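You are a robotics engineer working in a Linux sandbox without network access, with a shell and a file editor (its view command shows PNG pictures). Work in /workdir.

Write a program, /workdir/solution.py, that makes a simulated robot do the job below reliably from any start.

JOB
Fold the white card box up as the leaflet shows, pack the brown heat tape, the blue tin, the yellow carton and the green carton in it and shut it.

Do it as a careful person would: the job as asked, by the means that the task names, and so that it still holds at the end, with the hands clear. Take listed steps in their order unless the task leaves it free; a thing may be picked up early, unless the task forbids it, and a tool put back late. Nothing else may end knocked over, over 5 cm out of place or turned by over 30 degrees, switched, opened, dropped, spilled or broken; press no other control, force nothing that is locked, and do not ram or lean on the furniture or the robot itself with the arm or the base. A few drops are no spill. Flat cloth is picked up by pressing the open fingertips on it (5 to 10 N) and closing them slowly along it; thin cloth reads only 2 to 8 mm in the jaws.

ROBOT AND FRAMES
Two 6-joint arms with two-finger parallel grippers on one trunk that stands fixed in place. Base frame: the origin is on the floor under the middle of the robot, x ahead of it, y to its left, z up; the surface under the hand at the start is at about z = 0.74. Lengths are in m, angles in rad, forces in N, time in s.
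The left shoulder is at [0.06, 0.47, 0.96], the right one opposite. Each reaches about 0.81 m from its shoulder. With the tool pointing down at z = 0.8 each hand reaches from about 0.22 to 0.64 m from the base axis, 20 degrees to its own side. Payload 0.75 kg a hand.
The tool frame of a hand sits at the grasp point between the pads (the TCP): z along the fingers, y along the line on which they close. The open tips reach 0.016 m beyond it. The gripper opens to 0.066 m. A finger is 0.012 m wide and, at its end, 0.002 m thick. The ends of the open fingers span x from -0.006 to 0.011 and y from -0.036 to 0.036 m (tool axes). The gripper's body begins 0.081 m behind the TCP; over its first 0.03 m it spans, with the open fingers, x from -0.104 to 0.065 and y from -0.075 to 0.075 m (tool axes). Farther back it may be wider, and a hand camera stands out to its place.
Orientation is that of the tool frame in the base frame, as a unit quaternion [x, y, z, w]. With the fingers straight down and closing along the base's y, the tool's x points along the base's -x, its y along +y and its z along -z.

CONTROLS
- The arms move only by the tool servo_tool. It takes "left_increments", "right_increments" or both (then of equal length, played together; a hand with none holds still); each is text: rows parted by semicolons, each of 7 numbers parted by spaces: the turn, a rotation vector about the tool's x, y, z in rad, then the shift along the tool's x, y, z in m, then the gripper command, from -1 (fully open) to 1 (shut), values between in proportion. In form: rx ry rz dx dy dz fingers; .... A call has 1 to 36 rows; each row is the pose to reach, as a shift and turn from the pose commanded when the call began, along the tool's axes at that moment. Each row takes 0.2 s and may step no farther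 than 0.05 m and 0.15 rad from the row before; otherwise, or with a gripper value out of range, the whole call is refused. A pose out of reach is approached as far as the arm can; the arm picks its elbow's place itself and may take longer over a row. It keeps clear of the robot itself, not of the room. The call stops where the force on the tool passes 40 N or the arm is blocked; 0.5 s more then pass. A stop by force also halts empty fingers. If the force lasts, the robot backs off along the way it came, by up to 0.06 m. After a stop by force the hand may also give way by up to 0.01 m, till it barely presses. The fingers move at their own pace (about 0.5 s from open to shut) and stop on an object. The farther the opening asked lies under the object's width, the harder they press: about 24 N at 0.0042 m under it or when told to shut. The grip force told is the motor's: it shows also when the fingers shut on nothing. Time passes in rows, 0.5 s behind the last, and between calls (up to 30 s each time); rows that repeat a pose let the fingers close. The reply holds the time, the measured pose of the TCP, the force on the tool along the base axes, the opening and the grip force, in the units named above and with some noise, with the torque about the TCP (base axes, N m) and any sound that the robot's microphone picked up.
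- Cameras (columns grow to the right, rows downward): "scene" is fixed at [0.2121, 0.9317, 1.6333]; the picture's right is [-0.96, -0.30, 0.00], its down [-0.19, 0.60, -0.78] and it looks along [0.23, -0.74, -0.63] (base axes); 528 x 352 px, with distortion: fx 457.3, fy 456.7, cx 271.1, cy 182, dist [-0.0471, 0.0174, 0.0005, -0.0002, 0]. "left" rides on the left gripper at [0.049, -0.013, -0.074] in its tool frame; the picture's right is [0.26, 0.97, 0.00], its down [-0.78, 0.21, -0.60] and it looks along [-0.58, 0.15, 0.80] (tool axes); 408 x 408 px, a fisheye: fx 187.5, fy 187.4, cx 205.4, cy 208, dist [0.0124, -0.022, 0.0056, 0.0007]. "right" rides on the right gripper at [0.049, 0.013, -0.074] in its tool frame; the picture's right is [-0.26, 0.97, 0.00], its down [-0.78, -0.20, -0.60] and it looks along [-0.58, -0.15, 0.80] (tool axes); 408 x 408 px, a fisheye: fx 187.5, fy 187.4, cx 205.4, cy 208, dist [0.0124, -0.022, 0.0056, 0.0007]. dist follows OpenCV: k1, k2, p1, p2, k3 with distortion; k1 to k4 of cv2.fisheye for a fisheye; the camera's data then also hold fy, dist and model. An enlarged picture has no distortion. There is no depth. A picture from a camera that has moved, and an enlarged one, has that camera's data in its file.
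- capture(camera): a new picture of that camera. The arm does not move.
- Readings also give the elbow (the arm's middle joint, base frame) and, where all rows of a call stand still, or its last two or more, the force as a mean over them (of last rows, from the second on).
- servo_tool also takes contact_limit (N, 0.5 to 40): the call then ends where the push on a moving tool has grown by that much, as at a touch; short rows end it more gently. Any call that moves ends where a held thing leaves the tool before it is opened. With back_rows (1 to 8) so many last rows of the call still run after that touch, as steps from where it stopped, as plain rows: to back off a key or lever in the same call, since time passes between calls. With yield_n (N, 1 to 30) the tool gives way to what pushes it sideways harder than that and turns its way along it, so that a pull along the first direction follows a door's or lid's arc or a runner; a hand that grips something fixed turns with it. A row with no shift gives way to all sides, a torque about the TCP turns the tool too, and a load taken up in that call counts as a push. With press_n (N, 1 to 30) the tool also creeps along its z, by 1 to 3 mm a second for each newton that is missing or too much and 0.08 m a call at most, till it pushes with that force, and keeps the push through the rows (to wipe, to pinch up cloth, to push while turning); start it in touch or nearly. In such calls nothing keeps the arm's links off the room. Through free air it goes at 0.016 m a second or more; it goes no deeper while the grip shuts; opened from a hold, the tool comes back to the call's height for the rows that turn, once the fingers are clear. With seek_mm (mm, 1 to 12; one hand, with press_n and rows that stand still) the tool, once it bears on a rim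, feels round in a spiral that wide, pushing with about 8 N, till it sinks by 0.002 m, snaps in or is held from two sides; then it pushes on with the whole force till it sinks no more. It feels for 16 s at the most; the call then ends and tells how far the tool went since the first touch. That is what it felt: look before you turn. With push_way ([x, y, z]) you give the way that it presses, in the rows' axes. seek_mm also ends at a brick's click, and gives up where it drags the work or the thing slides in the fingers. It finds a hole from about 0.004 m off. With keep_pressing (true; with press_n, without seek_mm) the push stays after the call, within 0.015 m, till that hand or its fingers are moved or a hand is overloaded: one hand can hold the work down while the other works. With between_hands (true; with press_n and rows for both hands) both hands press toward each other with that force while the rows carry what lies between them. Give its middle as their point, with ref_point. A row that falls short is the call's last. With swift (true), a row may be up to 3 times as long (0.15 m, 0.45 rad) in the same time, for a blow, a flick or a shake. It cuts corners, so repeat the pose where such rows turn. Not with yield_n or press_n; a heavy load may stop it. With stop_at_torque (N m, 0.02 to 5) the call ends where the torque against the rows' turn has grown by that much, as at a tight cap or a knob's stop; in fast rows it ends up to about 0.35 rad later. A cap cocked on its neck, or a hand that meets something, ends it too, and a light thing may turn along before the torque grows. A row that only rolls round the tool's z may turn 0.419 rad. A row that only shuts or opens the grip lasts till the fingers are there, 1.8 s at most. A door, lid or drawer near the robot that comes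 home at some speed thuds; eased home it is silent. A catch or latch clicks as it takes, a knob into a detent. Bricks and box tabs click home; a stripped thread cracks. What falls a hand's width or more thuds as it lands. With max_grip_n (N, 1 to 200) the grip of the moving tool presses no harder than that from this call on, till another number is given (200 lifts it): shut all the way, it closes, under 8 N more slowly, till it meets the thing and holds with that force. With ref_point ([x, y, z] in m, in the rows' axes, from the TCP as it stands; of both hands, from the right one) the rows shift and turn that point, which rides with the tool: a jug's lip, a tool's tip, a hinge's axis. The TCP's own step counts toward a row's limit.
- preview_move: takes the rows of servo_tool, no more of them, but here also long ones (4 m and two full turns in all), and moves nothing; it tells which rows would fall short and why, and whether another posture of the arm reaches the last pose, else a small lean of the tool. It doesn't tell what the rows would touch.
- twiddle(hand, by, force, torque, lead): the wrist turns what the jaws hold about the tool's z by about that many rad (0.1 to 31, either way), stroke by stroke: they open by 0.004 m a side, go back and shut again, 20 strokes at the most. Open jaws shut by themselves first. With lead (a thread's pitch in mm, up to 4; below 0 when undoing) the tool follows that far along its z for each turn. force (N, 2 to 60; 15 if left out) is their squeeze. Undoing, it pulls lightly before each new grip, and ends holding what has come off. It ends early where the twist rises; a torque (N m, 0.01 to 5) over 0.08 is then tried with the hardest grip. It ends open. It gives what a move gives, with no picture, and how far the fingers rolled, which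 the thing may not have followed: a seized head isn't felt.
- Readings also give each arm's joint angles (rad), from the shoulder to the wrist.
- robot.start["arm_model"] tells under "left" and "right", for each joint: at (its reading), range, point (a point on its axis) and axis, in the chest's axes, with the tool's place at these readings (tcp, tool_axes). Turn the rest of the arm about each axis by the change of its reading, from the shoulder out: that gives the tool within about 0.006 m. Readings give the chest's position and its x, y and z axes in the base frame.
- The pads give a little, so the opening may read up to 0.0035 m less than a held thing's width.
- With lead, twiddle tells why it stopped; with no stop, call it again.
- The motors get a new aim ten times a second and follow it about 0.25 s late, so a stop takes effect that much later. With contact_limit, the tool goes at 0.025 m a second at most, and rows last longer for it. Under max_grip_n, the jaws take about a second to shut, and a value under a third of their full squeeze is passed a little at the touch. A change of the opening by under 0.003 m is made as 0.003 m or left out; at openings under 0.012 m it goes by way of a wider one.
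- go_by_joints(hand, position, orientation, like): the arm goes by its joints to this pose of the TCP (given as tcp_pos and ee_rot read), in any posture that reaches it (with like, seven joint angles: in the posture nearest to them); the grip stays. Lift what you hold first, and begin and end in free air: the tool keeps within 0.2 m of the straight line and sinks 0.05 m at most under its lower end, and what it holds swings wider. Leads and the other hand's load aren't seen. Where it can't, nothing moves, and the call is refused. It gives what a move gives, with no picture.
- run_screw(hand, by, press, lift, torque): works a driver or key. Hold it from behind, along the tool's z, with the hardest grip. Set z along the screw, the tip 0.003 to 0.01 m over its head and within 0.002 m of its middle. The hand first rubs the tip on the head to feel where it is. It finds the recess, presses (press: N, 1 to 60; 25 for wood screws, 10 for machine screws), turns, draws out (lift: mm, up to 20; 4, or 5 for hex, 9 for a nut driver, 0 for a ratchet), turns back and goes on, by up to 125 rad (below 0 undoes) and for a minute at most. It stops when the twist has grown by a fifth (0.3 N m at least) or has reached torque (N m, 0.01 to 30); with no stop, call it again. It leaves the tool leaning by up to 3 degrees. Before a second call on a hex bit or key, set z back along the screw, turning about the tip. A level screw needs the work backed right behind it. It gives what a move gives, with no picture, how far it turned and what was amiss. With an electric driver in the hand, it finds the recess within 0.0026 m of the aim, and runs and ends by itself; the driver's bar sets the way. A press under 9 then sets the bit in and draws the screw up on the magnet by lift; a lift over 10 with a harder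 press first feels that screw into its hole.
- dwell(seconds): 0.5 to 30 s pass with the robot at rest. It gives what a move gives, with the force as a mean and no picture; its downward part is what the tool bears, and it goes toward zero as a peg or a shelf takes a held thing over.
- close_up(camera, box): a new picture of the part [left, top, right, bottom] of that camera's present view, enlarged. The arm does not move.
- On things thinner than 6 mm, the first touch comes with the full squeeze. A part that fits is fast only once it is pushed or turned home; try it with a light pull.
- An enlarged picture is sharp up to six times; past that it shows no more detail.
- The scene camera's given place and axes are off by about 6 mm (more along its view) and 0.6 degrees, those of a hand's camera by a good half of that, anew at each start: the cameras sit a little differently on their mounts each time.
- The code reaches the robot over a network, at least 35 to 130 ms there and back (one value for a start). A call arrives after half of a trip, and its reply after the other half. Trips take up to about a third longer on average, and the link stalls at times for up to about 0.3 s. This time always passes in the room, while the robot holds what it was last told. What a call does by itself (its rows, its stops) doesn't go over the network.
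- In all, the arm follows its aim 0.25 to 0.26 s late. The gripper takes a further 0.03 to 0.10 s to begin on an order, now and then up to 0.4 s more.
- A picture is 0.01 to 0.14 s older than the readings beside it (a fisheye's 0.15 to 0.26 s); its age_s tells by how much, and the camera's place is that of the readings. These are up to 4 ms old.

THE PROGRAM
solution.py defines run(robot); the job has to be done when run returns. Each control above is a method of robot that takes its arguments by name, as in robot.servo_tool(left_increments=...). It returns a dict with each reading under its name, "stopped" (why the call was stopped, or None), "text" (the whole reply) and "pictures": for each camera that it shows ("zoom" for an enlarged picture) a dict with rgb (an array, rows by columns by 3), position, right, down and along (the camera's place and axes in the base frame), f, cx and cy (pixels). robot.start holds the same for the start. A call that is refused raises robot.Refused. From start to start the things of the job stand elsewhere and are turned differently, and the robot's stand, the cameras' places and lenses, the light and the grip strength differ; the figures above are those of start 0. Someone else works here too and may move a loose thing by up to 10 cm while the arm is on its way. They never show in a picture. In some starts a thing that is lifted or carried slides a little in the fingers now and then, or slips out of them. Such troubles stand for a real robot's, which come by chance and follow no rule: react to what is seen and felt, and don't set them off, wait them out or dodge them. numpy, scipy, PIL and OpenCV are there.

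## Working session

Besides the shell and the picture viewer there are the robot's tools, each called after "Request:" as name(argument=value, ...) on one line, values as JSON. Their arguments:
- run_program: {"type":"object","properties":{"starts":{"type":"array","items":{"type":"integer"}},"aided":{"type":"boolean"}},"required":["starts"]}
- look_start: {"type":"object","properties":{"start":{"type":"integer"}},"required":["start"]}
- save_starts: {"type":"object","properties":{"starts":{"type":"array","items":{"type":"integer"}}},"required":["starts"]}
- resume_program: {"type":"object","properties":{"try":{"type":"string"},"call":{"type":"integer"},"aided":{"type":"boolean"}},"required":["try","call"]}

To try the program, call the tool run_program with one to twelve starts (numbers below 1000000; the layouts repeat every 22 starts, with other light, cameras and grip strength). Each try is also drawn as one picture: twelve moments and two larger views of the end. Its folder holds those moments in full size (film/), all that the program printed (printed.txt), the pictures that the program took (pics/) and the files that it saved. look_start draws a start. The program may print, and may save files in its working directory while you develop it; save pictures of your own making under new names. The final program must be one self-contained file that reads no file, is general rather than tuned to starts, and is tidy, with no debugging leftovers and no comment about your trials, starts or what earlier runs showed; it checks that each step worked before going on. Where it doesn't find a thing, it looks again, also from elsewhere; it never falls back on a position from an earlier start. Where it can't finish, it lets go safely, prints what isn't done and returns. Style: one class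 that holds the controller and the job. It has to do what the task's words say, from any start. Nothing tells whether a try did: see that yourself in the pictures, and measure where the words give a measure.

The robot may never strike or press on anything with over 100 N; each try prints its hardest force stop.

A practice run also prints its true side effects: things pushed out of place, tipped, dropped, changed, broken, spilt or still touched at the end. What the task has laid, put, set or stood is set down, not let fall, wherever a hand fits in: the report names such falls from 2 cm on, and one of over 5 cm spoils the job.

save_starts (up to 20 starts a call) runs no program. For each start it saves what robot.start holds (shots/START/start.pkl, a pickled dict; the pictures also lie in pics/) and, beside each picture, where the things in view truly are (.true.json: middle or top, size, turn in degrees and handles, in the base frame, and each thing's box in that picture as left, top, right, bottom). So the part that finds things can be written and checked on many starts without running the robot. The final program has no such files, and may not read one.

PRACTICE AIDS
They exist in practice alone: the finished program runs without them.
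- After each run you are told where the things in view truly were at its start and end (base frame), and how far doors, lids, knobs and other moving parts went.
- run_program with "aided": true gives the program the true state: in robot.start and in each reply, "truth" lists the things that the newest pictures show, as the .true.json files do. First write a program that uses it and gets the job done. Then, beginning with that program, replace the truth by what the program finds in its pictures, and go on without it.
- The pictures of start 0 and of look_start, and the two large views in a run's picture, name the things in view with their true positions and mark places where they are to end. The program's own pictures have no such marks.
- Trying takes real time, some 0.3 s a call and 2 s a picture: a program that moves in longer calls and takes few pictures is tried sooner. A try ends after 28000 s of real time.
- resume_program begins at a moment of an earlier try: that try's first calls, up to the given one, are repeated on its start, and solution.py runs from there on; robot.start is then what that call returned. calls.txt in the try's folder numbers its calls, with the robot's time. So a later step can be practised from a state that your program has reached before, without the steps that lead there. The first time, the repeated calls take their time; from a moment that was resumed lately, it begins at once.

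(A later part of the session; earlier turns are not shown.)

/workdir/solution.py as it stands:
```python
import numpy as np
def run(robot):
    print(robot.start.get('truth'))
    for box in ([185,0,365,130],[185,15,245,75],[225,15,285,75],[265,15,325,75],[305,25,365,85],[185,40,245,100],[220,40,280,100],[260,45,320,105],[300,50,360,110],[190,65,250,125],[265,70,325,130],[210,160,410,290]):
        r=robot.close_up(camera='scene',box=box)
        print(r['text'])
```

Request:
run_program(starts=[6], aided=true)

```text
start 6: the program ran to its end; ended at 1 s after 12 calls; force stops 0; side effects: none; picture: runs/003_start6/film.png
truly, at the start (base frame, m): white card box middle [0.339, 0.055, 0.741], turned 175.0 degrees; brown heat tape middle [0.485, 0.256, 0.748], turned -96.0 degrees; white card box inside top [0.338, 0.053, 0.743], turned 175.0 degrees; blue tin middle [0.569, 0.033, 0.748], turned -19.0 degrees; yellow carton middle [0.556, 0.141, 0.748], turned 67.0 degrees; green carton middle [0.559, -0.07, 0.748], turned -173.0 degrees; white card box inner wall middle [0.351, 0.19, 0.741], turned to 0.0 degrees (shut 90.0, open 0.0); white card box wall top middle [0.349, 0.168, 0.741], turned to 0.0 degrees (shut 90.0, open 0.0); white card box front wall middle [0.347, 0.146, 0.741], turned to -0.0 degrees (shut 90.0, open 0.0); white card box lid middle [0.322, -0.12, 0.741], turned to 0.0 degrees (shut 90.0, open 0.0); white card box back wall middle [0.33, -0.035, 0.741], turned to -0.0 degrees (shut 90.0, open 0.0); white card box left front ear middle [0.447, 0.137, 0.741], turned to 0.0 degrees (shut 90.0, open 0.0); white card box left lid wing middle [0.413, -0.131, 0.741], turned to 0.0 degrees (shut 90.0, open 0.0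); white card box right front ear middle [0.247, 0.156, 0.741], turned to 0.0 degrees (shut 90.0, open 0.0); white card box left back ear middle [0.43, -0.044, 0.741], turned to 0.0 degrees (shut 90.0, open 0.0); white card box right lid wing middle [0.232, -0.114, 0.741], turned to 0.0 degrees (shut 90.0, open 0.0)
truly, at the end (base frame, m): white card box middle [0.339, 0.055, 0.741], turned 175.0 degrees; brown heat tape middle [0.485, 0.256, 0.748], turned -96.0 degrees; white card box inside top [0.338, 0.053, 0.743], turned 175.0 degrees; blue tin middle [0.569, 0.033, 0.748], turned -19.0 degrees; yellow carton middle [0.556, 0.141, 0.748], turned 67.0 degrees; green carton middle [0.559, -0.07, 0.748], turned -173.0 degrees; white card box inner wall middle [0.351, 0.19, 0.741], turned to 0.0 degrees (shut 90.0, open 0.0); white card box wall top middle [0.349, 0.168, 0.741], turned to 0.0 degrees (shut 90.0, open 0.0); white card box front wall middle [0.347, 0.146, 0.741], turned to -0.0 degrees (shut 90.0, open 0.0); white card box lid middle [0.322, -0.12, 0.741], turned to 0.0 degrees (shut 90.0, open 0.0); white card box back wall middle [0.33, -0.035, 0.741], turned to -0.0 degrees (shut 90.0, open 0.0); white card box left front ear middle [0.447, 0.137, 0.741], turned to 0.0 degrees (shut 90.0, open 0.0); white card box left lid wing middle [0.413, -0.131, 0.741], turned to 0.0 degrees (shut 90.0, open 0.0); white card box right front ear middle [0.247, 0.156, 0.741], turned to 0.0 degrees (shut 90.0, open 0.0); white card box left back ear middle [0.43, -0.044, 0.741], turned to 0.0 degrees (shut 90.0, open 0.0); white card box right lid wing middle [0.232, -0.114, 0.741], turned to 0.0 degrees (shut 90.0, open 0.0)
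truly, parts that move: white card box inner wall turns from 90 (shut) to 0 (open) degrees: 0 at the start, 0 to 0 on the way, 0 at the end; white card box wall top turns from 90 (shut) to 0 (open) degrees: 0 at the start, 0 to 0 on the way, 0 at the end; white card box front wall turns from 90 (shut) to 0 (open) degrees: -0 at the start, -0 to -0 on the way, -0 at the end; white card box lid turns from 90 (shut) to 0 (open) degrees: 0 at the start, 0 to 0 on the way, 0 at the end; white card box back wall turns from 90 (shut) to 0 (open) degrees: -0 at the start, -0 to -0 on the way, -0 at the end; white card box left front ear turns from 90 (shut) to 0 (open) degrees: 0 at the start, 0 to 0 on the way, 0 at the end; white card box left lid wing turns from 90 (shut) to 0 (open) degrees: 0 at the start, 0 to 0 on the way, 0 at the end; white card box right front ear turns from 90 (shut) to 0 (open) degrees: 0 at the start, 0 to 0 on the way, 0 at the end
t': [0.349, 0.171, 0.741], 'now': 0.0, 'shut_open': [90.0, 0.0]}, {'name': 'white card box wall top', 'centre': [0.349, 0.168, 0.741], 'moves': 'turns', 'axis': [1.0, -0.09, 0.0], 'pivot': [0.349, 0.164, 0.741], 'now': 0.0, 'shut_open': [90.0, 0.0]}, {'name': 'white card box front wall', 'centre': [0.347, 0.146, 0.741], 'moves': 'turns', 'axis': [1.0, -0.09, 0.0], 'pivot': [0.345, 0.126, 0.741], 'now': -0.0, 'shut_open': [90.0, 0.0]}, {'name': 'white card box lid', 'centre': [0.322, -0.12, 0.741], 'moves': 'turns', 'axis': [-1.0, 0.09, 0.0], 'pivot': [0.329, -0.054, 0.741], 'now': 0.0, 'shut_open': [90.0, 0.0]}, {'name': 'white card box back wall', 'centre': [0.33, -0.035, 0.741], 'moves': 'turns', 'axis': [-1.0, 0.09, 0.0], 'pivot': [0.332, -0.016, 0.741], 'now': -0.0, 'shut_open': [90.0, 0.0]}, {'name': 'white card box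 left front ear', 'centre': [0.447, 0.137, 0.741], 'handles': [[0.441, 0.155, 0.741]], 'moves': 'turns', 'axis': [1.0, -0.09, 0.0], 'pivot': [0.446, 0.114, 0.741], 'now': 0.0, 'shut_open': [90.0, 0.0]}, {'name': 'white card box left lid wing', 'centre': [0.413, -0.131, 0.741], 'handles': [[0.42, -0.14, 0.741]], 'moves': 'turns', 'axis': [-0.09, -1.0, 0.0], 'pivot': [0.399, -0.127, 0.741], 'now': 0.0, 'shut_open': [90.0, 0.0]}, {'name': 'white card box right front ear', 'centre': [0.247, 0.156, 0.741], 'handles': [[0.253, 0.173, 0.741]], 'moves': 'turns', 'axis': [1.0, -0.09, 0.0], 'pivot': [0.244, 0.132, 0.741], 'now': 0.0, 'shut_open': [90.0, 0.0]}, {'name': 'white card box left back ear', 'centre': [0.43, -0.044, 0.741], 'handles': [[0.421, -0.059, 0.741]], 'moves': 'turns', 'axis': [-1.0, 0.09, 0.0], 'pivot': [0.433, -0.022, 0.741], 'now': 0.0, 'shut_open': [90.0, 0.0]}, {'name': 'white card box right lid wing', 'centre': [0.232, -0.114, 0.741], 'handles': [[0.223, -0.122, 0.741]], 'moves': 'turns', 'axis': [0.09, 1.0, 0.0], 'pivot': [0.246, -0.113, 0.741], 'now': 0.0, 'shut_open': [90.0, 0.0]}]
2.67 times; it has an f, cx and cy of its own
5.76 times; it has an f, cx and cy of its own
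5.78 times; it has an f, cx and cy of its own
5.77 times; it has an f, cx and cy of its own
5.76 times; it has an f, cx and cy of its own
5.80 times; it has an f, cx and cy of its own
5.81 times; it has an f, cx and cy of its own
5.82 times; it has an f, cx and cy of its own
5.80 times; it has an f, cx and cy of its own
5.83 times; it has an f, cx and cy of its own
5.85 times; it has an f, cx and cy of its own
2.62 times; it has an f, cx and cy of its own
```

```bash
cd /workdir; ls -R runs/003_start6; cat runs/003_start6/calls.txt; python3 -c "
import cv2,glob,numpy as np
f=sorted(glob.glob('runs/003_start6/pics/*zoom*.png'));print(f)
ims=[cv2.imread(x) for x in f]
print([i.shape for i in ims])
ims=[cv2.resize(i,(480,480)) for i in ims[1:11]]
ims+= [ims[0]*0]*2
cv2.imwrite('tmp/leaf.png',np.vstack([np.hstack(ims[i:i+4]) for i in (0,4,8)]))
"
```

```text
runs/003_start6:
calls.txt
film
film.png
pics
printed.txt
solution.py

runs/003_start6/film:
00_0s.png
01_0s.png
02_0s.png
03_0s.png
04_0s.png
05_0s.png
06_1s.png
07_1s.png
08_1s.png
09_1s.png
10_1s.png
11_1s.png

runs/003_start6/pics:
000_left.json
000_left.png
000_right.json
000_right.png
000_scene.json
000_scene.png
001_zoom.json
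001_zoom.png
002_zoom.json
002_zoom.png
003_zoom.json
003_zoom.png
004_zoom.json
004_zoom.png
005_zoom.json
005_zoom.png
006_zoom.json
006_zoom.png
007_zoom.json
007_zoom.png
008_zoom.json
008_zoom.png
009_zoom.json
009_zoom.png
010_zoom.json
010_zoom.png
011_zoom.json
011_zoom.png
012_zoom.json
012_zoom.png
1 0.1 s close_up
2 0.1 s close_up
3 0.2 s close_up
4 0.3 s close_up
5 0.4 s close_up
6 0.5 s close_up
7 0.6 s close_up
8 0.7 s close_up
9 0.8 s close_up
10 0.9 s close_up
11 1.0 s close_up
12 1.1 s close_up
['runs/003_start6/pics/001_zoom.png', 'runs/003_start6/pics/002_zoom.png', 'runs/003_start6/pics/003_zoom.png', 'runs/003_start6/pics/004_zoom.png', 'runs/003_start6/pics/005_zoom.png', 'runs/003_start6/pics/006_zoom.png', 'runs/003_start6/pics/007_zoom.png', 'runs/003_start6/pics/008_zoom.png', 'runs/003_start6/pics/009_zoom.png', 'runs/003_start6/pics/010_zoom.png', 'runs/003_start6/pics/011_zoom.png', 'runs/003_start6/pics/012_zoom.png']
[(354, 528, 3), (354, 528, 3), (354, 528, 3), (354, 528, 3), (354, 528, 3), (354, 528, 3), (354, 528, 3), (354, 528, 3), (354, 528, 3), (354, 528, 3), (354, 528, 3), (354, 528, 3)]
```

View /workdir/tmp/leaf.png

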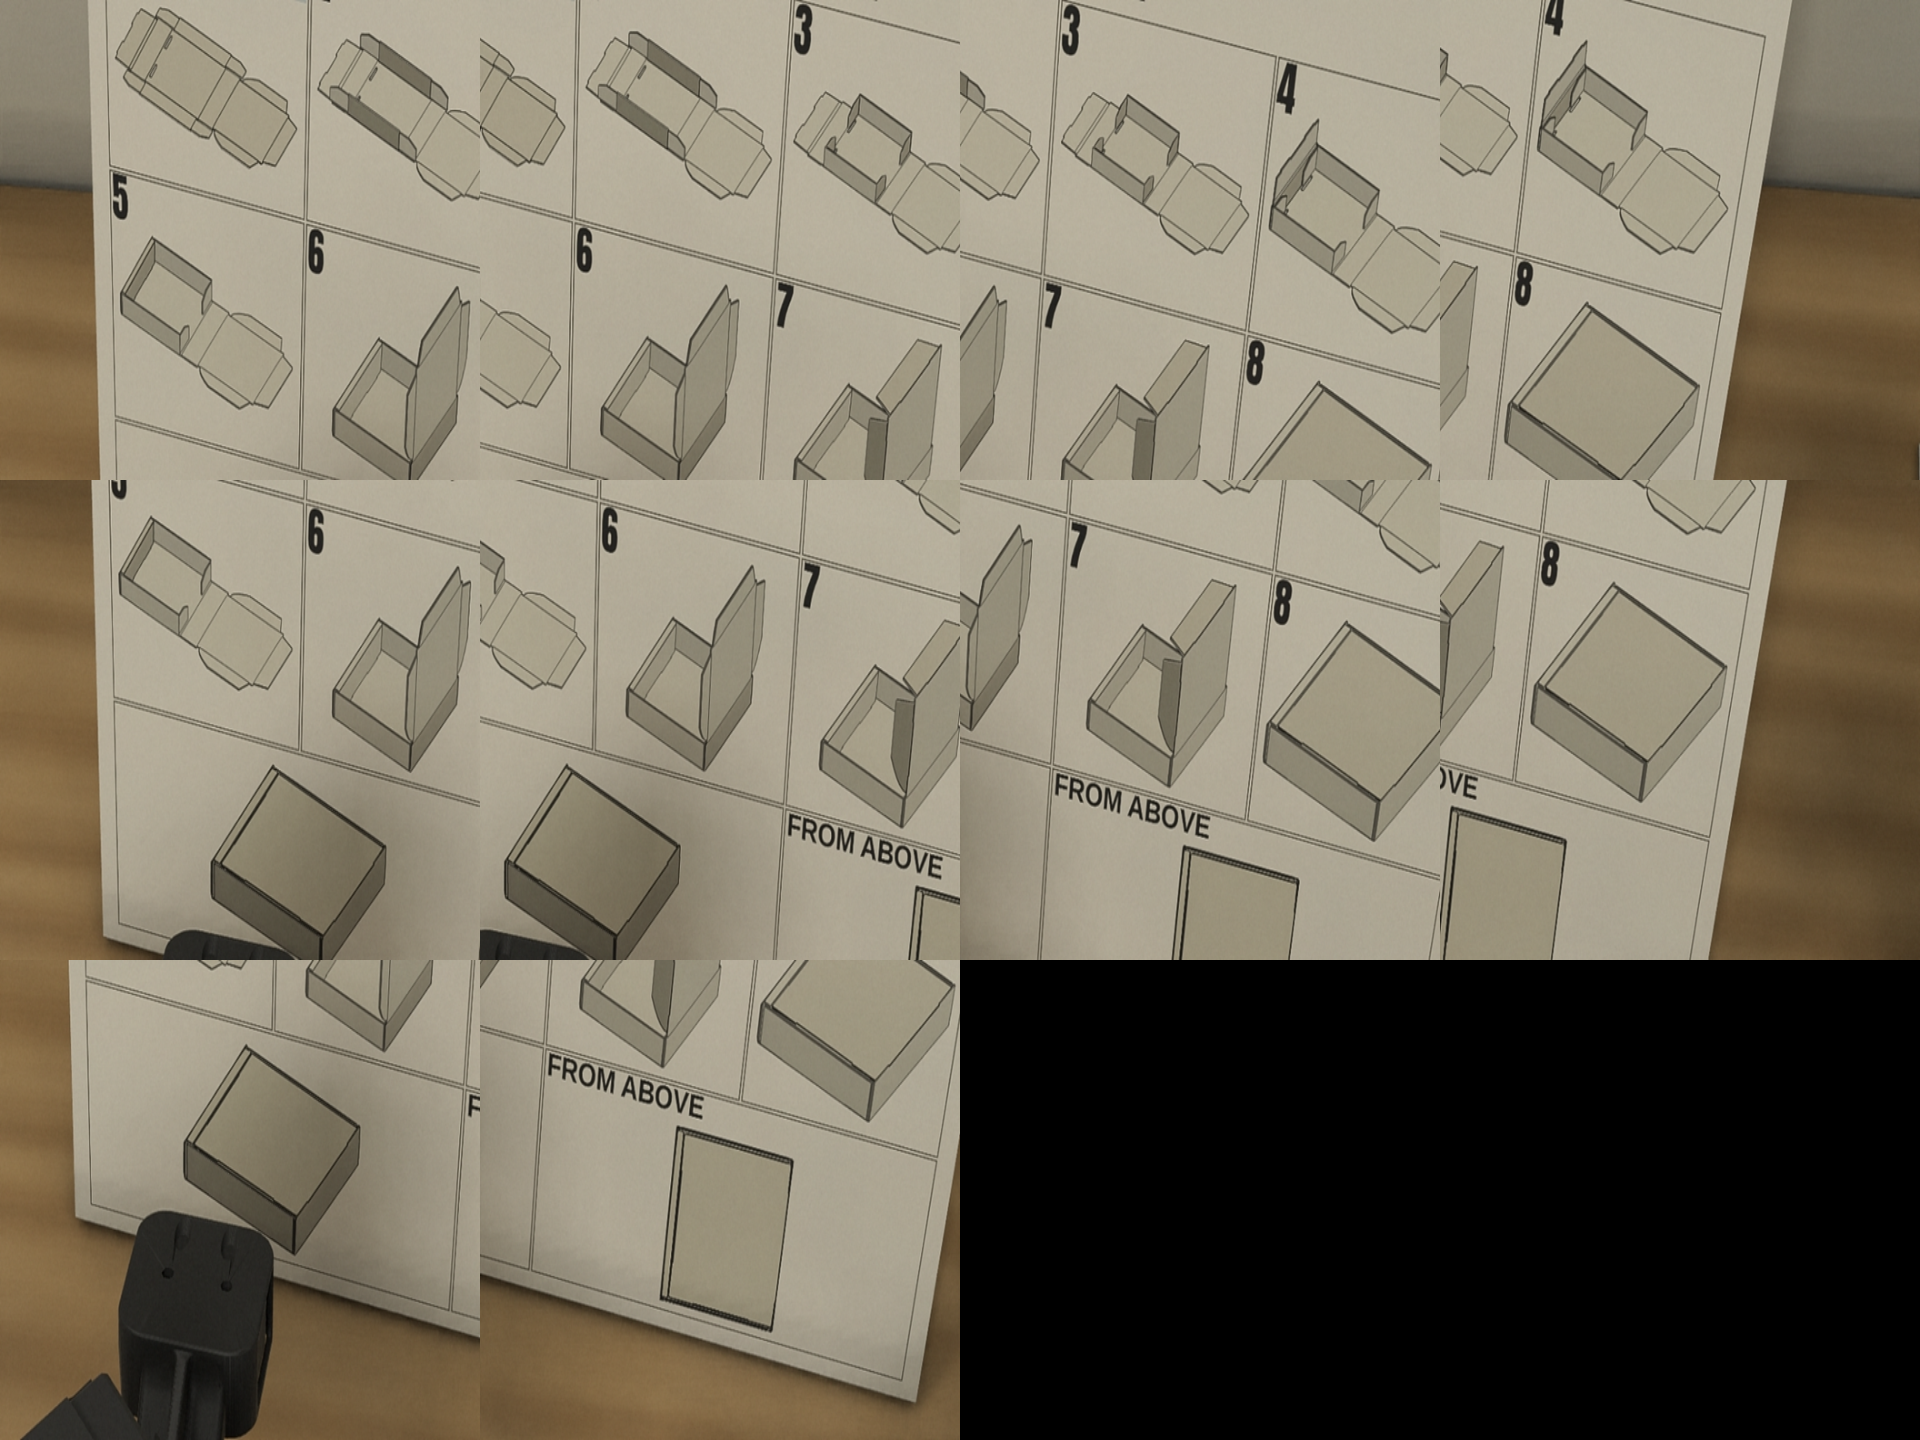

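```bash
cd /workdir; python3 - <<'E'
import json,pickle,numpy as np,collections
D=collections.defaultdict(list)
for i in range(22):
    T={}
    for c in ['scene','left','right']:
        for t in json.load(open(f'/workdir/shots/{i}/pics/000_{c}.true.json'))['things']: T[t['name']]=t
    b=T['white card box']
    # fit yaw from far parts
    pts=[np.array(T['white card box '+n]['centre'][:2]) for n in ('inner wall','lid') if 'white card box '+n in T]
    if len(pts)<2: continue
    v=pts[0]-pts[1]; v/=np.linalg.norm(v); u=np.array([v[1],-v[0]])
    o=np.array(b['centre'][:2])
    for n,t in T.items():
        if n.startswith('white'):
            for k in ('centre','pivot','top'):
                if k in t: p=np.array(t[k][:2])-o; D[n,k].append([p@u,p@v,t[k][2]])
            if 'handles' in t: p=np.array(t['handles'][0][:2])-o; D[n,'h'].append([p@u,p@v,0])
            if 'axis' in t: p=np.array(t['axis'][:2]); D[n,'ax'].append([p@u/1000,p@v/1000,0])
for k in sorted(D): print(k,len(D[k]),np.round(np.mean(D[k],0)*1000,1))
E
```

```text
('white card box', 'centre') 11 [  0.   0. 741.]
('white card box back wall', 'ax') 7 [-1. -0.  0.]
('white card box back wall', 'centre') 7 [ -0.  -90.9 741. ]
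('white card box back wall', 'pivot') 7 [  0.  -71.6 741. ]
('white card box front wall', 'ax') 10 [1. 0. 0.]
('white card box front wall', 'centre') 10 [-1.00e-01  9.08e+01  7.41e+02]
('white card box front wall', 'pivot') 10 [-1.00e-01  7.17e+01  7.41e+02]
('white card box inner wall', 'ax') 11 [1. 0. 0.]
('white card box inner wall', 'centre') 11 [ -0.  135.1 741. ]
('white card box inner wall', 'h') 11 [-1.000e-01  1.457e+02  0.000e+00]
('white card box inner wall', 'pivot') 11 [1.000e-01 1.164e+02 7.410e+02]
('white card box inside', 'top') 11 [ -0.   -1.9 743. ]
('white card box left back ear', 'ax') 3 [-1.  0.  0.]
('white card box left back ear', 'centre') 3 [100.1 -89.9 741. ]
('white card box left back ear', 'h') 3 [  92.5 -105.8    0. ]
('white card box left back ear', 'pivot') 3 [101.4 -68.2 741. ]
('white card box left front ear', 'ax') 4 [1. 0. 0.]
('white card box left front ear', 'centre') 4 [100.3  91.8 741. ]
('white card box left front ear', 'h') 4 [ 92.5 109.    0. ]
('white card box left front ear', 'pivot') 4 [101.3  68.5 741. ]
('white card box left lid wing', 'ax') 7 [-0. -1.  0.]
('white card box left lid wing', 'centre') 7 [  91.3 -178.8  741. ]
('white card box left lid wing', 'h') 7 [  99.1 -186.9    0. ]
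('white card box left lid wing', 'pivot') 7 [  77.  -176.2  741. ]
('white card box left side', 'ax') 1 [-0. -1.  0.]
('white card box left side', 'centre') 1 [1.006e+02 2.000e-01 7.410e+02]
('white card box left side', 'pivot') 1 [ 8.20e+01 -2.00e-01  7.41e+02]
('white card box lid', 'ax') 11 [-1. -0.  0.]
('white card box lid', 'centre') 11 [  -0.  -176.4  741. ]
('white card box lid', 'pivot') 11 [ 1.000e-01 -1.095e+02  7.410e+02]
('white card box lid flap', 'ax') 8 [-1. -0.  0.]
('white card box lid flap', 'centre') 8 [   0.  -257.2  741. ]
('white card box lid flap', 'h') 8 [ 2.000e-01 -2.647e+02  0.000e+00]
('white card box lid flap', 'pivot') 8 [ 1.000e-01 -2.426e+02  7.410e+02]
('white card box right back ear', 'ax') 6 [-1. -0.  0.]
('white card box right back ear', 'centre') 6 [-100.3  -89.9  741. ]
('white card box right back ear', 'h') 6 [ -96.1 -105.7    0. ]
('white card box right back ear', 'pivot') 6 [-101.1  -68.2  741. ]
('white card box right front ear', 'ax') 8 [1. 0. 0.]
('white card box right front ear', 'centre') 8 [-100.7   91.6  741. ]
('white card box right front ear', 'h') 8 [-96.2 109.1   0. ]
('white card box right front ear', 'pivot') 8 [-101.4   68.1  741. ]
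('white card box right lid wing', 'ax') 9 [-0.  1.  0.]
('white card box right lid wing', 'centre') 9 [ -90.9 -178.7  741. ]
('white card box right lid wing', 'h') 9 [ -99.  -186.9    0. ]
('white card box right lid wing', 'pivot') 9 [ -76.8 -176.4  741. ]
('white card box right side', 'ax') 4 [-0.  1.  0.]
('white card box right side', 'centre') 4 [-100.6   -0.   741. ]
('white card box right side', 'pivot') 4 [-8.15e+01 -2.00e-01  7.41e+02]
('white card box wall top', 'ax') 11 [1. 0. 0.]
('white card box wall top', 'centre') 11 [-2.000e-01  1.131e+02  7.410e+02]
('white card box wall top', 'pivot') 11 [1.000e-01 1.097e+02 7.410e+02]
```

View /workdir/runs/003_start6/pics/012_zoom.png

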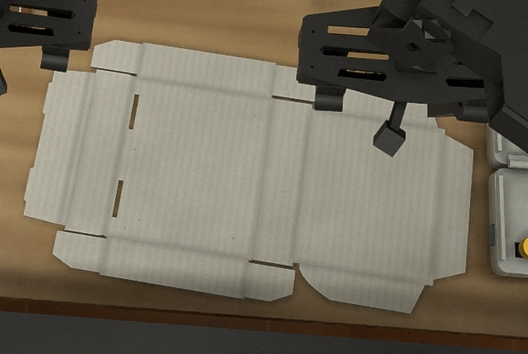

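View /workdir/runs/003_start6/film.png

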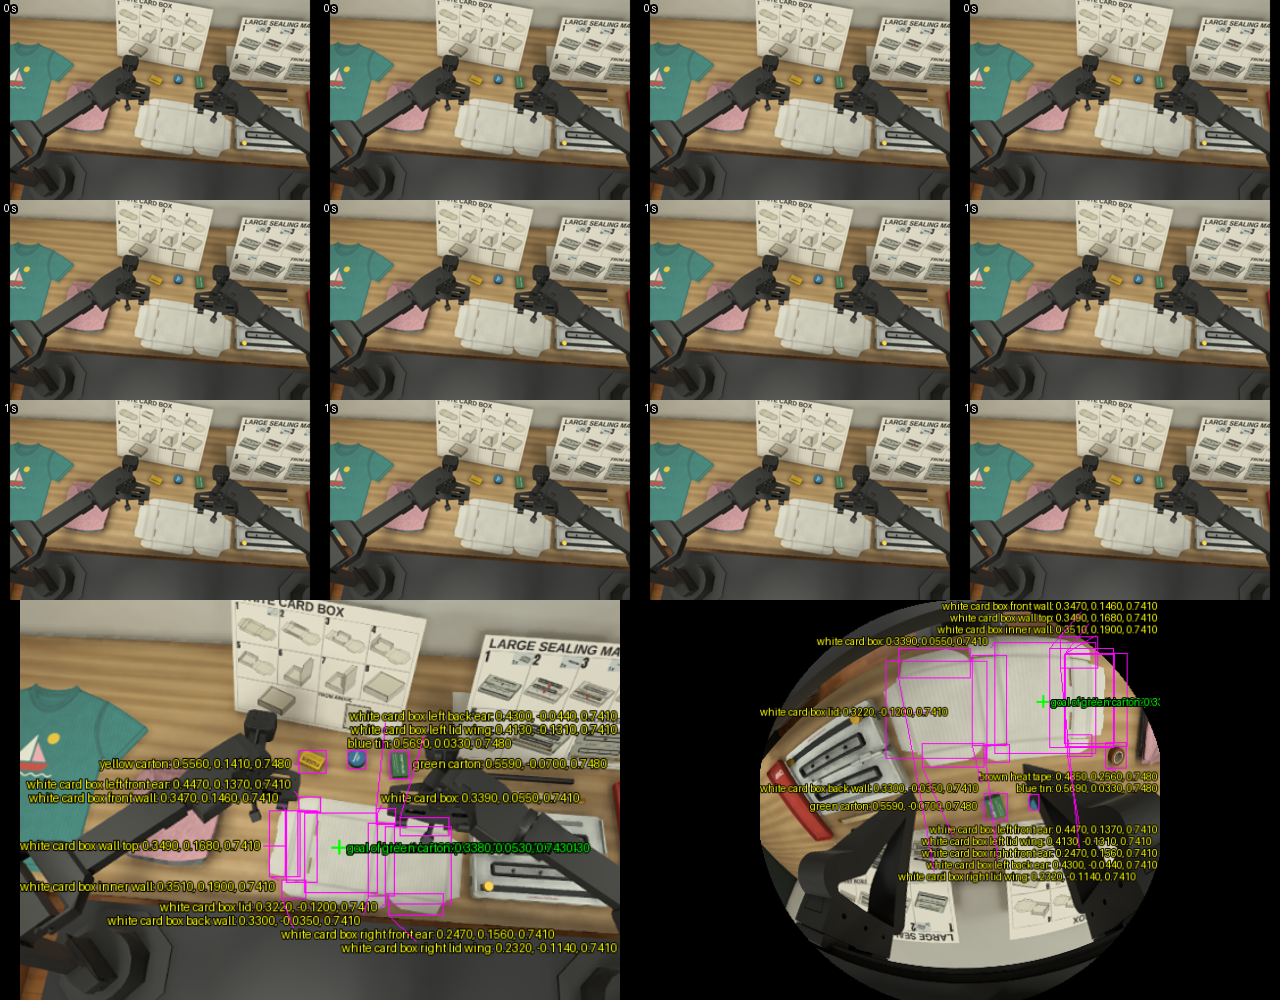

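Request:
run_program(starts=[13], aided=true)

```text
start 13: the program ran to its end; ended at 13 s after 12 calls; force stops 0; side effects: none; picture: runs/004_start13/film.png
truly, at the start (base frame, m): white card box middle [0.352, 0.128, 0.741], turned 172.0 degrees; brown heat tape middle [0.521, 0.224, 0.748], turned 13.0 degrees; white card box inside top [0.352, 0.126, 0.743], turned 172.0 degrees; blue tin middle [0.553, 0.105, 0.748], turned -129.0 degrees; yellow carton middle [0.51, -0.017, 0.748], turned 174.0 degrees; green carton middle [0.525, -0.091, 0.748], turned -91.0 degrees; white card box lid flap middle [0.318, -0.127, 0.741], turned to 0.0 degrees (shut 90.0, open 0.0); white card box lid middle [0.328, -0.047, 0.741], turned to 0.0 degrees (shut 90.0, open 0.0); white card box left lid wing middle [0.418, -0.061, 0.741], turned to 0.0 degrees (shut 90.0, open 0.0); white card box right lid wing middle [0.238, -0.037, 0.741], turned to 0.0 degrees (shut 90.0, open 0.0); brass thumb nut middle [0.275, -0.313, 0.773], turned -90.0 degrees; white card box back wall middle [0.34, 0.038, 0.741], turned to -0.0 degrees (shut 90.0, open 0.0); white card box left back ear middle [0.44, 0.025, 0.741], turned to 0.0 degrees (shut 90.0, open 0.0); white card box right back ear middle [0.241, 0.053, 0.741], turned to 0.0 degrees (shut 90.0, open 0.0); white card box front wall middle [0.365, 0.218, 0.741], turned to -0.0 degrees (shut 90.0, open 0.0); white card box wall top middle [0.368, 0.24, 0.741], turned to 0.0 degrees (shut 90.0, open 0.0)
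truly, at the end (base frame, m): white card box middle [0.352, 0.128, 0.741], turned 172.0 degrees; brown heat tape middle [0.521, 0.224, 0.748], turned 13.0 degrees; white card box inside top [0.352, 0.126, 0.743], turned 172.0 degrees; blue tin middle [0.553, 0.105, 0.748], turned -129.0 degrees; yellow carton middle [0.51, -0.017, 0.748], turned 174.0 degrees; green carton middle [0.525, -0.091, 0.748], turned -91.0 degrees; white card box front wall middle [0.365, 0.218, 0.741], turned to -0.0 degrees (shut 90.0, open 0.0); white card box wall top middle [0.368, 0.24, 0.741], turned to 0.0 degrees (shut 90.0, open 0.0); white card box inner wall middle [0.371, 0.262, 0.741], turned to 0.0 degrees (shut 90.0, open 0.0); white card box back wall middle [0.34, 0.038, 0.741], turned to -0.0 degrees (shut 90.0, open 0.0); white card box left back ear middle [0.44, 0.025, 0.741], turned to 0.0 degrees (shut 90.0, open 0.0); white card box left lid wing middle [0.418, -0.061, 0.741], turned to 0.0 degrees (shut 90.0, open 0.0); white card box lid middle [0.328, -0.047, 0.741], turned to 0.0 degrees (shut 90.0, open 0.0); white card box left front ear middle [0.464, 0.205, 0.741], turned to 0.0 degrees (shut 90.0, open 0.0); white card box right front ear middle [0.265, 0.233, 0.741], turned to 0.0 degrees (shut 90.0, open 0.0); white card box left side middle [0.452, 0.114, 0.741], turned to 0.0 degrees (shut 90.0, open 0.0)
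truly, parts that move: white card box lid flap turns from 90 (shut) to 0 (open) degrees: 0 at the start, 0 to 0 on the way, 0 at the end; white card box lid turns from 90 (shut) to 0 (open) degrees: 0 at the start, 0 to 0 on the way, 0 at the end; white card box left lid wing turns from 90 (shut) to 0 (open) degrees: 0 at the start, 0 to 0 on the way, 0 at the end; white card box right lid wing turns from 90 (shut) to 0 (open) degrees: 0 at the start, 0 to 0 on the way, 0 at the end; white card box back wall turns from 90 (shut) to 0 (open) degrees: -0 at the start, -0 to -0 on the way, -0 at the end; white card box left back ear turns from 90 (shut) to 0 (open) degrees: 0 at the start, 0 to 0 on the way, 0 at the end; white card box right back ear turns from 90 (shut) to 0 (open) degrees: 0 at the start, 0 to 0 on the way, 0 at the end; white card box front wall turns from 90 (shut) to 0 (open) degrees: -0 at the start, -0 to -0 on the way, -0 at the end
t_torque: [-0.09, 0.04, 0.09]
right_grip_width: 0.0659
right_grip_force: 0.1
right_joint angles: [0.916, 0.665, 0.0, 1.103, 0.0, 1.379, 0.916]
right_elbow: [0.201, -0.286, 1.1593]
left joints allow a turn about the tool's z of: [3.665, -2.443]
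right joints allow a turn about the tool's z of: [2.094, -3.84]
chest position: [-0.0, -0.0001, 0.96]
chest axes: [[1.0, 0.0, 0.0], [0.0, 1.0, 0.0], [0.0, 0.0, 1.0]] dict_keys(['stopped', 'text', 'time_s', 'left_tcp_pos', 'left_ee_rot', 'left_force', 'left_ft_torque', 'left_grip_width', 'left_grip_force', 'left_joint angles', 'left_elbow', 'right_tcp_pos', 'right_ee_rot', 'right_force', 'right_ft_torque', 'right_grip_width', 'right_grip_force', 'right_joint angles', 'right_elbow', "left joints allow a turn about the tool's z of", "right joints allow a turn about the tool's z of", 'chest position', 'chest axes', 'truth', 'pictures']) []
left pos [0.381  0.2483 0.9063] e [ 1.  -1.7  6.3] erot [-0.2 -0.5 -0.1] F [0.6, -2.0, 4.4] w 0.0659 right pos [ 0.3796 -0.0529  0.9011] e [-0.4 -2.9  1.1] erot [-0.2  0.1 -0.1] F [-8.4, -12.4, -0.1] w 0.0659
4.178335428237915
8.906070709228516 left pos [0.3802 0.248  0.9022] e [ 0.2 -2.   2.2] erot [-0.2 -0.2 -0.4] F [-3.1, 1.2, 0.3] w 0.0659
19.697978019714355 left pos [0.3767 0.1992 0.9013] e [-3.3 -0.8  1.3] erot [ 0.1  0.4 -0.2] F [-7.7, 1.8, 2.3] w 0.0000 right pos [ 0.383  -0.0004  0.9009] e [ 3.  -0.4  0.9] erot [-0.  -0.  -0.4] F [-3.8, -7.3, -0.3] w 0.0659
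taken dict_keys(['stopped', 'text', 'taken', 'truth', 'pictures'])
time_s: 12.9
left_tcp_pos: [0.377, 0.1991, 0.9014]
left_ee_rot: [0.0, 0.878, -0.479, -0.004]
left_force: [-6.3, 0.7, 3.7]
left_mean force: [-6.8, 1.26, 2.56]
left_ft_torque: [0.18, 0.02, 0.11]
left_grip_width: 0.0
left_grip_force: 25.4
left_joint angles: [0.312, 0.264, 0.0, 2.154, 1.361, 0.96, -0.682]
left_elbow: [0.1891, 0.428, 1.2341]
right_tcp_pos: [0.3828, -0.0006, 0.9009]
right_ee_rot: [-0.704, 0.71, 0.0, -0.001]
right_force: [-6.3, -10.2, -1.6]
right_mean force: [-7.5, -11.37, -0.97]
right_ft_torque: [0.12, 0.02, -0.05]
right_grip_width: 0.0659
right_grip_force: 0.0
right_joint angles: [0.969, 0.887, 0.0, 0.693, 0.0, 1.564, -0.593]
right_elbow: [0.2131, -0.2468, 1.103]
chest position: [-0.0, -0.0001, 0.96]
chest axes: [[1.0, 0.0, 0.0], [0.0, 1.0, 0.0], [0.0, 0.0, 1.0]]
left hand would fall short: row 2 (row 2: joint 2 at its end (1 is at the shoulder); short by 0.255 m and 0.0 rad; no clear posture reaches the last pose from here)
['Refused', 'start']
```

```bash
cd /workdir; cat > dev/mont.py <<'E'
import sys,cv2,glob,numpy as np,os
# mont.py cols scale files...   -> tmp/m.png
cols=int(sys.argv[1]); sc=float(sys.argv[2]); fs=sys.argv[3:]
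ims=[]
for f in fs:
    im=cv2.imread(f); im=cv2.resize(im,None,fx=sc,fy=sc,interpolation=cv2.INTER_AREA if sc<1 else cv2.INTER_CUBIC)
    cv2.putText(im,os.path.basename(f)[:-4],(3,14),0,0.5,(0,255,255),1); ims.append(im)
H=max(i.shape[0] for i in ims); W=max(i.shape[1] for i in ims)
out=np.zeros((H*((len(ims)+cols-1)//cols),W*cols,3),np.uint8)
for k,i in enumerate(ims): out[k//cols*H:k//cols*H+i.shape[0],k%cols*W:k%cols*W+i.shape[1]]=i
cv2.imwrite('/workdir/tmp/m.png',out); print(out.shape)
E
ls runs/004_start13/pics/*.png; cat runs/004_start13/calls.txt; python3 dev/mont.py 3 1 runs/004_start13/pics/00[1-9]*.png runs/004_start13/pics/01*.png
```

```text
runs/004_start13/pics/000_left.png
runs/004_start13/pics/000_right.png
runs/004_start13/pics/000_scene.png
runs/004_start13/pics/002_zoom.png
runs/004_start13/pics/005_zoom.png
runs/004_start13/pics/007_zoom.png
runs/004_start13/pics/010_right.png
runs/004_start13/pics/011_left.png
runs/004_start13/pics/012_zoom.png
1 1.9 s servo_tool
2 1.9 s close_up
3 5.3 s servo_tool
4 5.3 s close_up
5 7.1 s servo_tool
6 7.2 s close_up
7 11.1 s servo_tool
8 11.2 s capture
9 11.3 s capture
10 11.3 s close_up
11 12.9 s dwell
12 12.9 s preview_move
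(816, 1584, 3)
```

View /workdir/tmp/m.png

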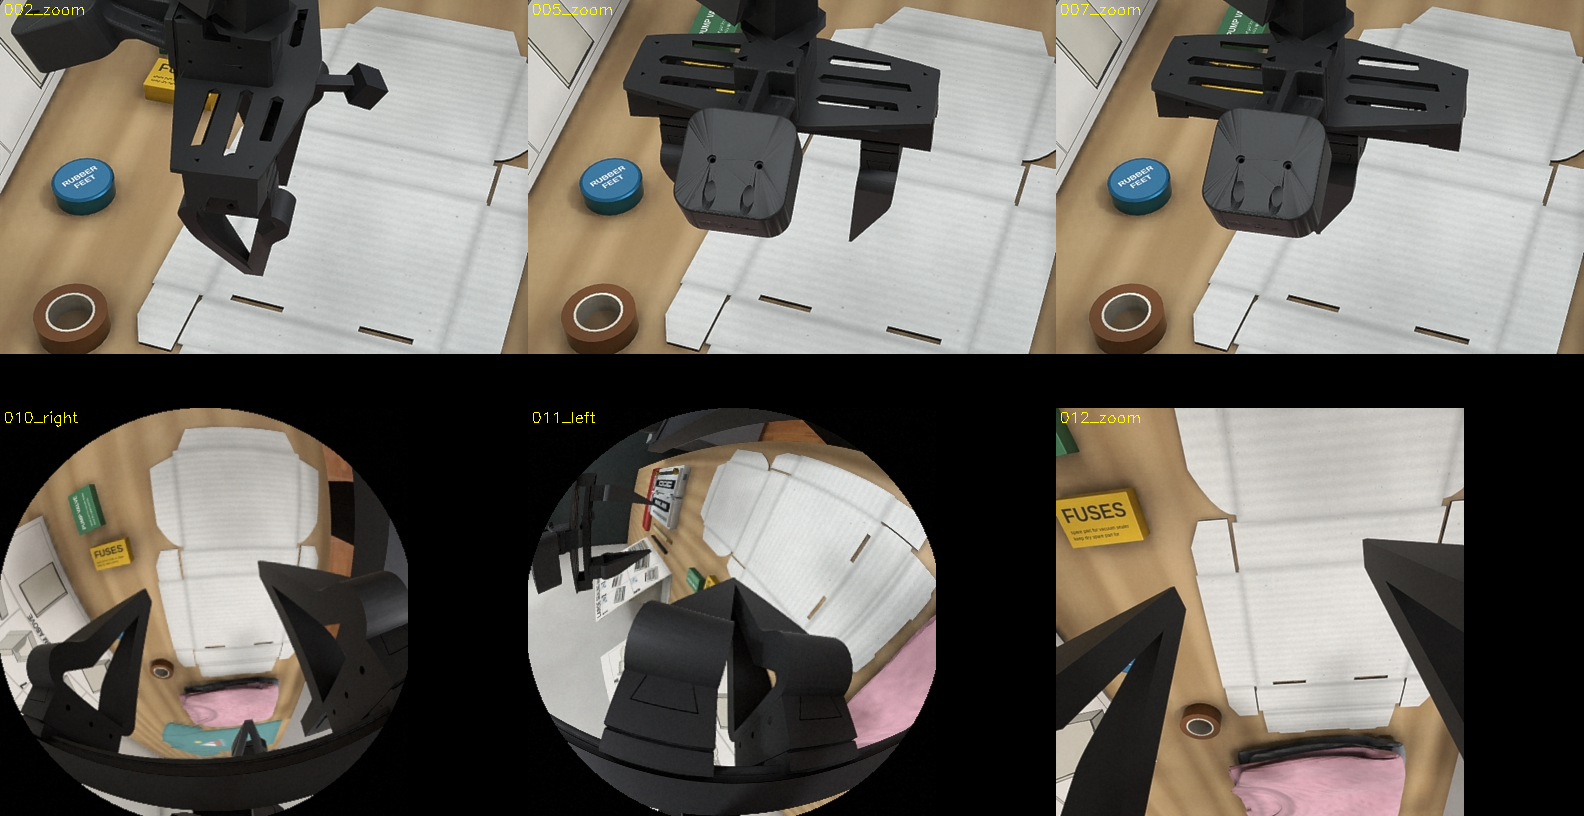

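```bash
cd /workdir; cat dev/lib0.py > solution.py; cat >> solution.py <<'E'
def frame(z,x):
    z=np.array(z,float); z/=np.linalg.norm(z); x=np.array(x,float); x-=z*(x@z); x/=np.linalg.norm(x)
    return np.c_[x,np.cross(z,x),z]
def run(robot):
    b=Bot(robot)
    b.go(left=pose(DOWN,(0.38,0.45,0.98)),right=pose(DOWN,(0.38,-0.4,0.98)))
    out=[]
    for y in (0.13,-0.01,-0.15):
        for x in (0.27,0.40):
            out.append(b.zoom('scene',(x,y,0.74),0.07)['pictures']['zoom'])
    cam=robot.start['pictures']['scene']['position']
    p=np.array((0.33,0.0,0.90)); v=(p-cam)/np.linalg.norm(p-cam)
    z=np.array((0,-1,0.)); z-=v*(z@v); z/=np.linalg.norm(z)
    for x,g in ((v,-1),(v,1),(np.cross(v,z),1),(-np.cross(v,z),1)):
        b.go(left=pose(frame(z,x),p),grips={'left':g},hold=3)
        print(b.err('left'))
        q=b.zoom('scene',p-z*0.06,0.1)['pictures']['zoom']; q['T']=b.read('left'); out.append(q)
        q=b.zoom('scene',p-z*0.02,0.05)['pictures']['zoom']; q['T']=b.read('left'); out.append(q)
    pickle.dump(out,open('z.pkl','wb'))
E
```

```text
(no output)
```

Request:
run_program(starts=[6])

```text
start 6: the program ran to its end; ended at 19 s after 19 calls; force stops 0; side effects: none; picture: runs/005_start6/film.png
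truly, at the start (base frame, m): white card box middle [0.339, 0.055, 0.741], turned 175.0 degrees; brown heat tape middle [0.485, 0.256, 0.748], turned -96.0 degrees; white card box inside top [0.338, 0.053, 0.743], turned 175.0 degrees; blue tin middle [0.569, 0.033, 0.748], turned -19.0 degrees; yellow carton middle [0.556, 0.141, 0.748], turned 67.0 degrees; green carton middle [0.559, -0.07, 0.748], turned -173.0 degrees; white card box inner wall middle [0.351, 0.19, 0.741], turned to 0.0 degrees (shut 90.0, open 0.0); white card box wall top middle [0.349, 0.168, 0.741], turned to 0.0 degrees (shut 90.0, open 0.0); white card box front wall middle [0.347, 0.146, 0.741], turned to -0.0 degrees (shut 90.0, open 0.0); white card box lid middle [0.322, -0.12, 0.741], turned to 0.0 degrees (shut 90.0, open 0.0); white card box back wall middle [0.33, -0.035, 0.741], turned to -0.0 degrees (shut 90.0, open 0.0); white card box left front ear middle [0.447, 0.137, 0.741], turned to 0.0 degrees (shut 90.0, open 0.0); white card box left lid wing middle [0.413, -0.131, 0.741], turned to 0.0 degrees (shut 90.0, open 0.0); white card box right front ear middle [0.247, 0.156, 0.741], turned to 0.0 degrees (shut 90.0, open 0.0); white card box left back ear middle [0.43, -0.044, 0.741], turned to 0.0 degrees (shut 90.0, open 0.0); white card box right lid wing middle [0.232, -0.114, 0.741], turned to 0.0 degrees (shut 90.0, open 0.0)
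truly, at the end (base frame, m): white card box middle [0.339, 0.055, 0.741], turned 175.0 degrees; brown heat tape middle [0.485, 0.256, 0.748], turned -96.0 degrees; white card box inside top [0.338, 0.053, 0.743], turned 175.0 degrees; blue tin middle [0.569, 0.033, 0.748], turned -19.0 degrees; yellow carton middle [0.556, 0.141, 0.748], turned 67.0 degrees; green carton middle [0.559, -0.07, 0.748], turned -173.0 degrees; white card box back wall middle [0.33, -0.035, 0.741], turned to -0.0 degrees (shut 90.0, open 0.0); white card box right back ear middle [0.23, -0.025, 0.741], turned to 0.0 degrees (shut 90.0, open 0.0); white card box right side middle [0.238, 0.064, 0.741], turned to 0.0 degrees (shut 90.0, open 0.0); white card box lid middle [0.322, -0.12, 0.741], turned to 0.0 degrees (shut 90.0, open 0.0); white card box left back ear middle [0.43, -0.044, 0.741], turned to 0.0 degrees (shut 90.0, open 0.0); white card box right lid wing middle [0.232, -0.114, 0.741], turned to 0.0 degrees (shut 90.0, open 0.0); white card box left side middle [0.439, 0.046, 0.741], turned to 0.0 degrees (shut 90.0, open 0.0); foam ring middle [0.393, -0.385, 0.768], turned -90.0 degrees; white card box front wall middle [0.347, 0.146, 0.741], turned to -0.0 degrees (shut 90.0, open 0.0); foam ring middle [0.317, -0.385, 0.768], turned -90.0 degrees
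truly, parts that move: white card box inner wall turns from 90 (shut) to 0 (open) degrees: 0 at the start, 0 to 0 on the way, 0 at the end; white card box wall top turns from 90 (shut) to 0 (open) degrees: 0 at the start, 0 to 0 on the way, 0 at the end; white card box front wall turns from 90 (shut) to 0 (open) degrees: -0 at the start, -0 to -0 on the way, -0 at the end; white card box lid turns from 90 (shut) to 0 (open) degrees: 0 at the start, 0 to 0 on the way, 0 at the end; white card box back wall turns from 90 (shut) to 0 (open) degrees: -0 at the start, -0 to -0 on the way, -0 at the end; white card box left front ear turns from 90 (shut) to 0 (open) degrees: 0 at the start, 0 to 0 on the way, 0 at the end; white card box left lid wing turns from 90 (shut) to 0 (open) degrees: 0 at the start, 0 to 0 on the way, 0 at the end; white card box right front ear turns from 90 (shut) to 0 (open) degrees: 0 at the start, 0 to 0 on the way, 0 at the end
left pos [0.3323 0.0029 0.9008] e [2.3 2.9 0.8] erot [0.4 0.4 0.5] F [-4.9, 4.5, 5.0] w 0.0659
left pos [0.331  0.0021 0.9   ] e [1.  2.1 0. ] erot [ 0.6 -0.1 -0.1] F [-2.7, 3.1, 2.6] w 0.0000
left pos [0.3323 0.0009 0.9005] e [2.3 0.9 0.5] erot [ 0.5 -0.4  0.1] F [-1.8, 2.6, 2.6] w 0.0000
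left pos [0.3319 0.0007 0.8997] e [ 1.9  0.7 -0.3] erot [ 2.2 88.6 -5.3] F [-3.9, 4.0, 1.9] w 0.0000
```

```bash
cd /workdir; ls runs/005_start6; python3 - <<'E'
import pickle,numpy as np,cv2
Z=pickle.load(open('runs/005_start6/z.pkl','rb'))
yaw=np.radians(175-180); u=np.array([np.cos(yaw),np.sin(yaw),0]); v=np.array([-u[1],u[0],0]); o=np.array([0.339,0.055,0.7427])
S=3.5 # px/mm
U,V=np.meshgrid(np.arange(135,-135,-1/S),np.arange(170,-290,-1/S),indexing='ij')
P=o+U[...,None]*u/1000+V[...,None]*v/1000
acc=np.zeros(U.shape+(3,));W=np.zeros(U.shape)+1e-9
for c in Z[:6]:
    d=P-c['position']; z=d@c['along']; x=c['cx']+c['f']*(d@c['right'])/z; y=c['cy']+c['f']*(d@c['down'])/z
    h,w=c['rgb'].shape[:2]
    wt=np.clip(np.minimum(np.minimum(x,w-1-x),np.minimum(y,h-1-y)),0,30)
    acc+=cv2.remap(c['rgb'],x.astype('f4'),y.astype('f4'),cv2.INTER_CUBIC)*wt[...,None]; W+=wt
im=(acc/W[...,None]).astype('u1')[:,:,::-1].copy()
cv2.imwrite('tmp/rect.png',im)
print(im.shape, {k:v for k,v in Z[0].items() if k!='rgb'})
E
python3 dev/mont.py 3 1 $(ls runs/005_start6/pics/*zoom.png | tail -8 | head -6)
```

```text
calls.txt
film
film.png
pics
printed.txt
solution.py
z.pkl
(945, 1610, 3) {'position': array([0.0943, 0.0573, 1.7198]), 'right': array([ 0.0816, -0.9967,  0.    ]), 'down': array([-0.9419, -0.0771, -0.327 ]), 'along': array([ 0.326 ,  0.0267, -0.945 ]), 'f': 2466.3, 'cx': 413.9, 'cy': -195.3, 'age_s': 0.044}
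(708, 1584, 3)
```

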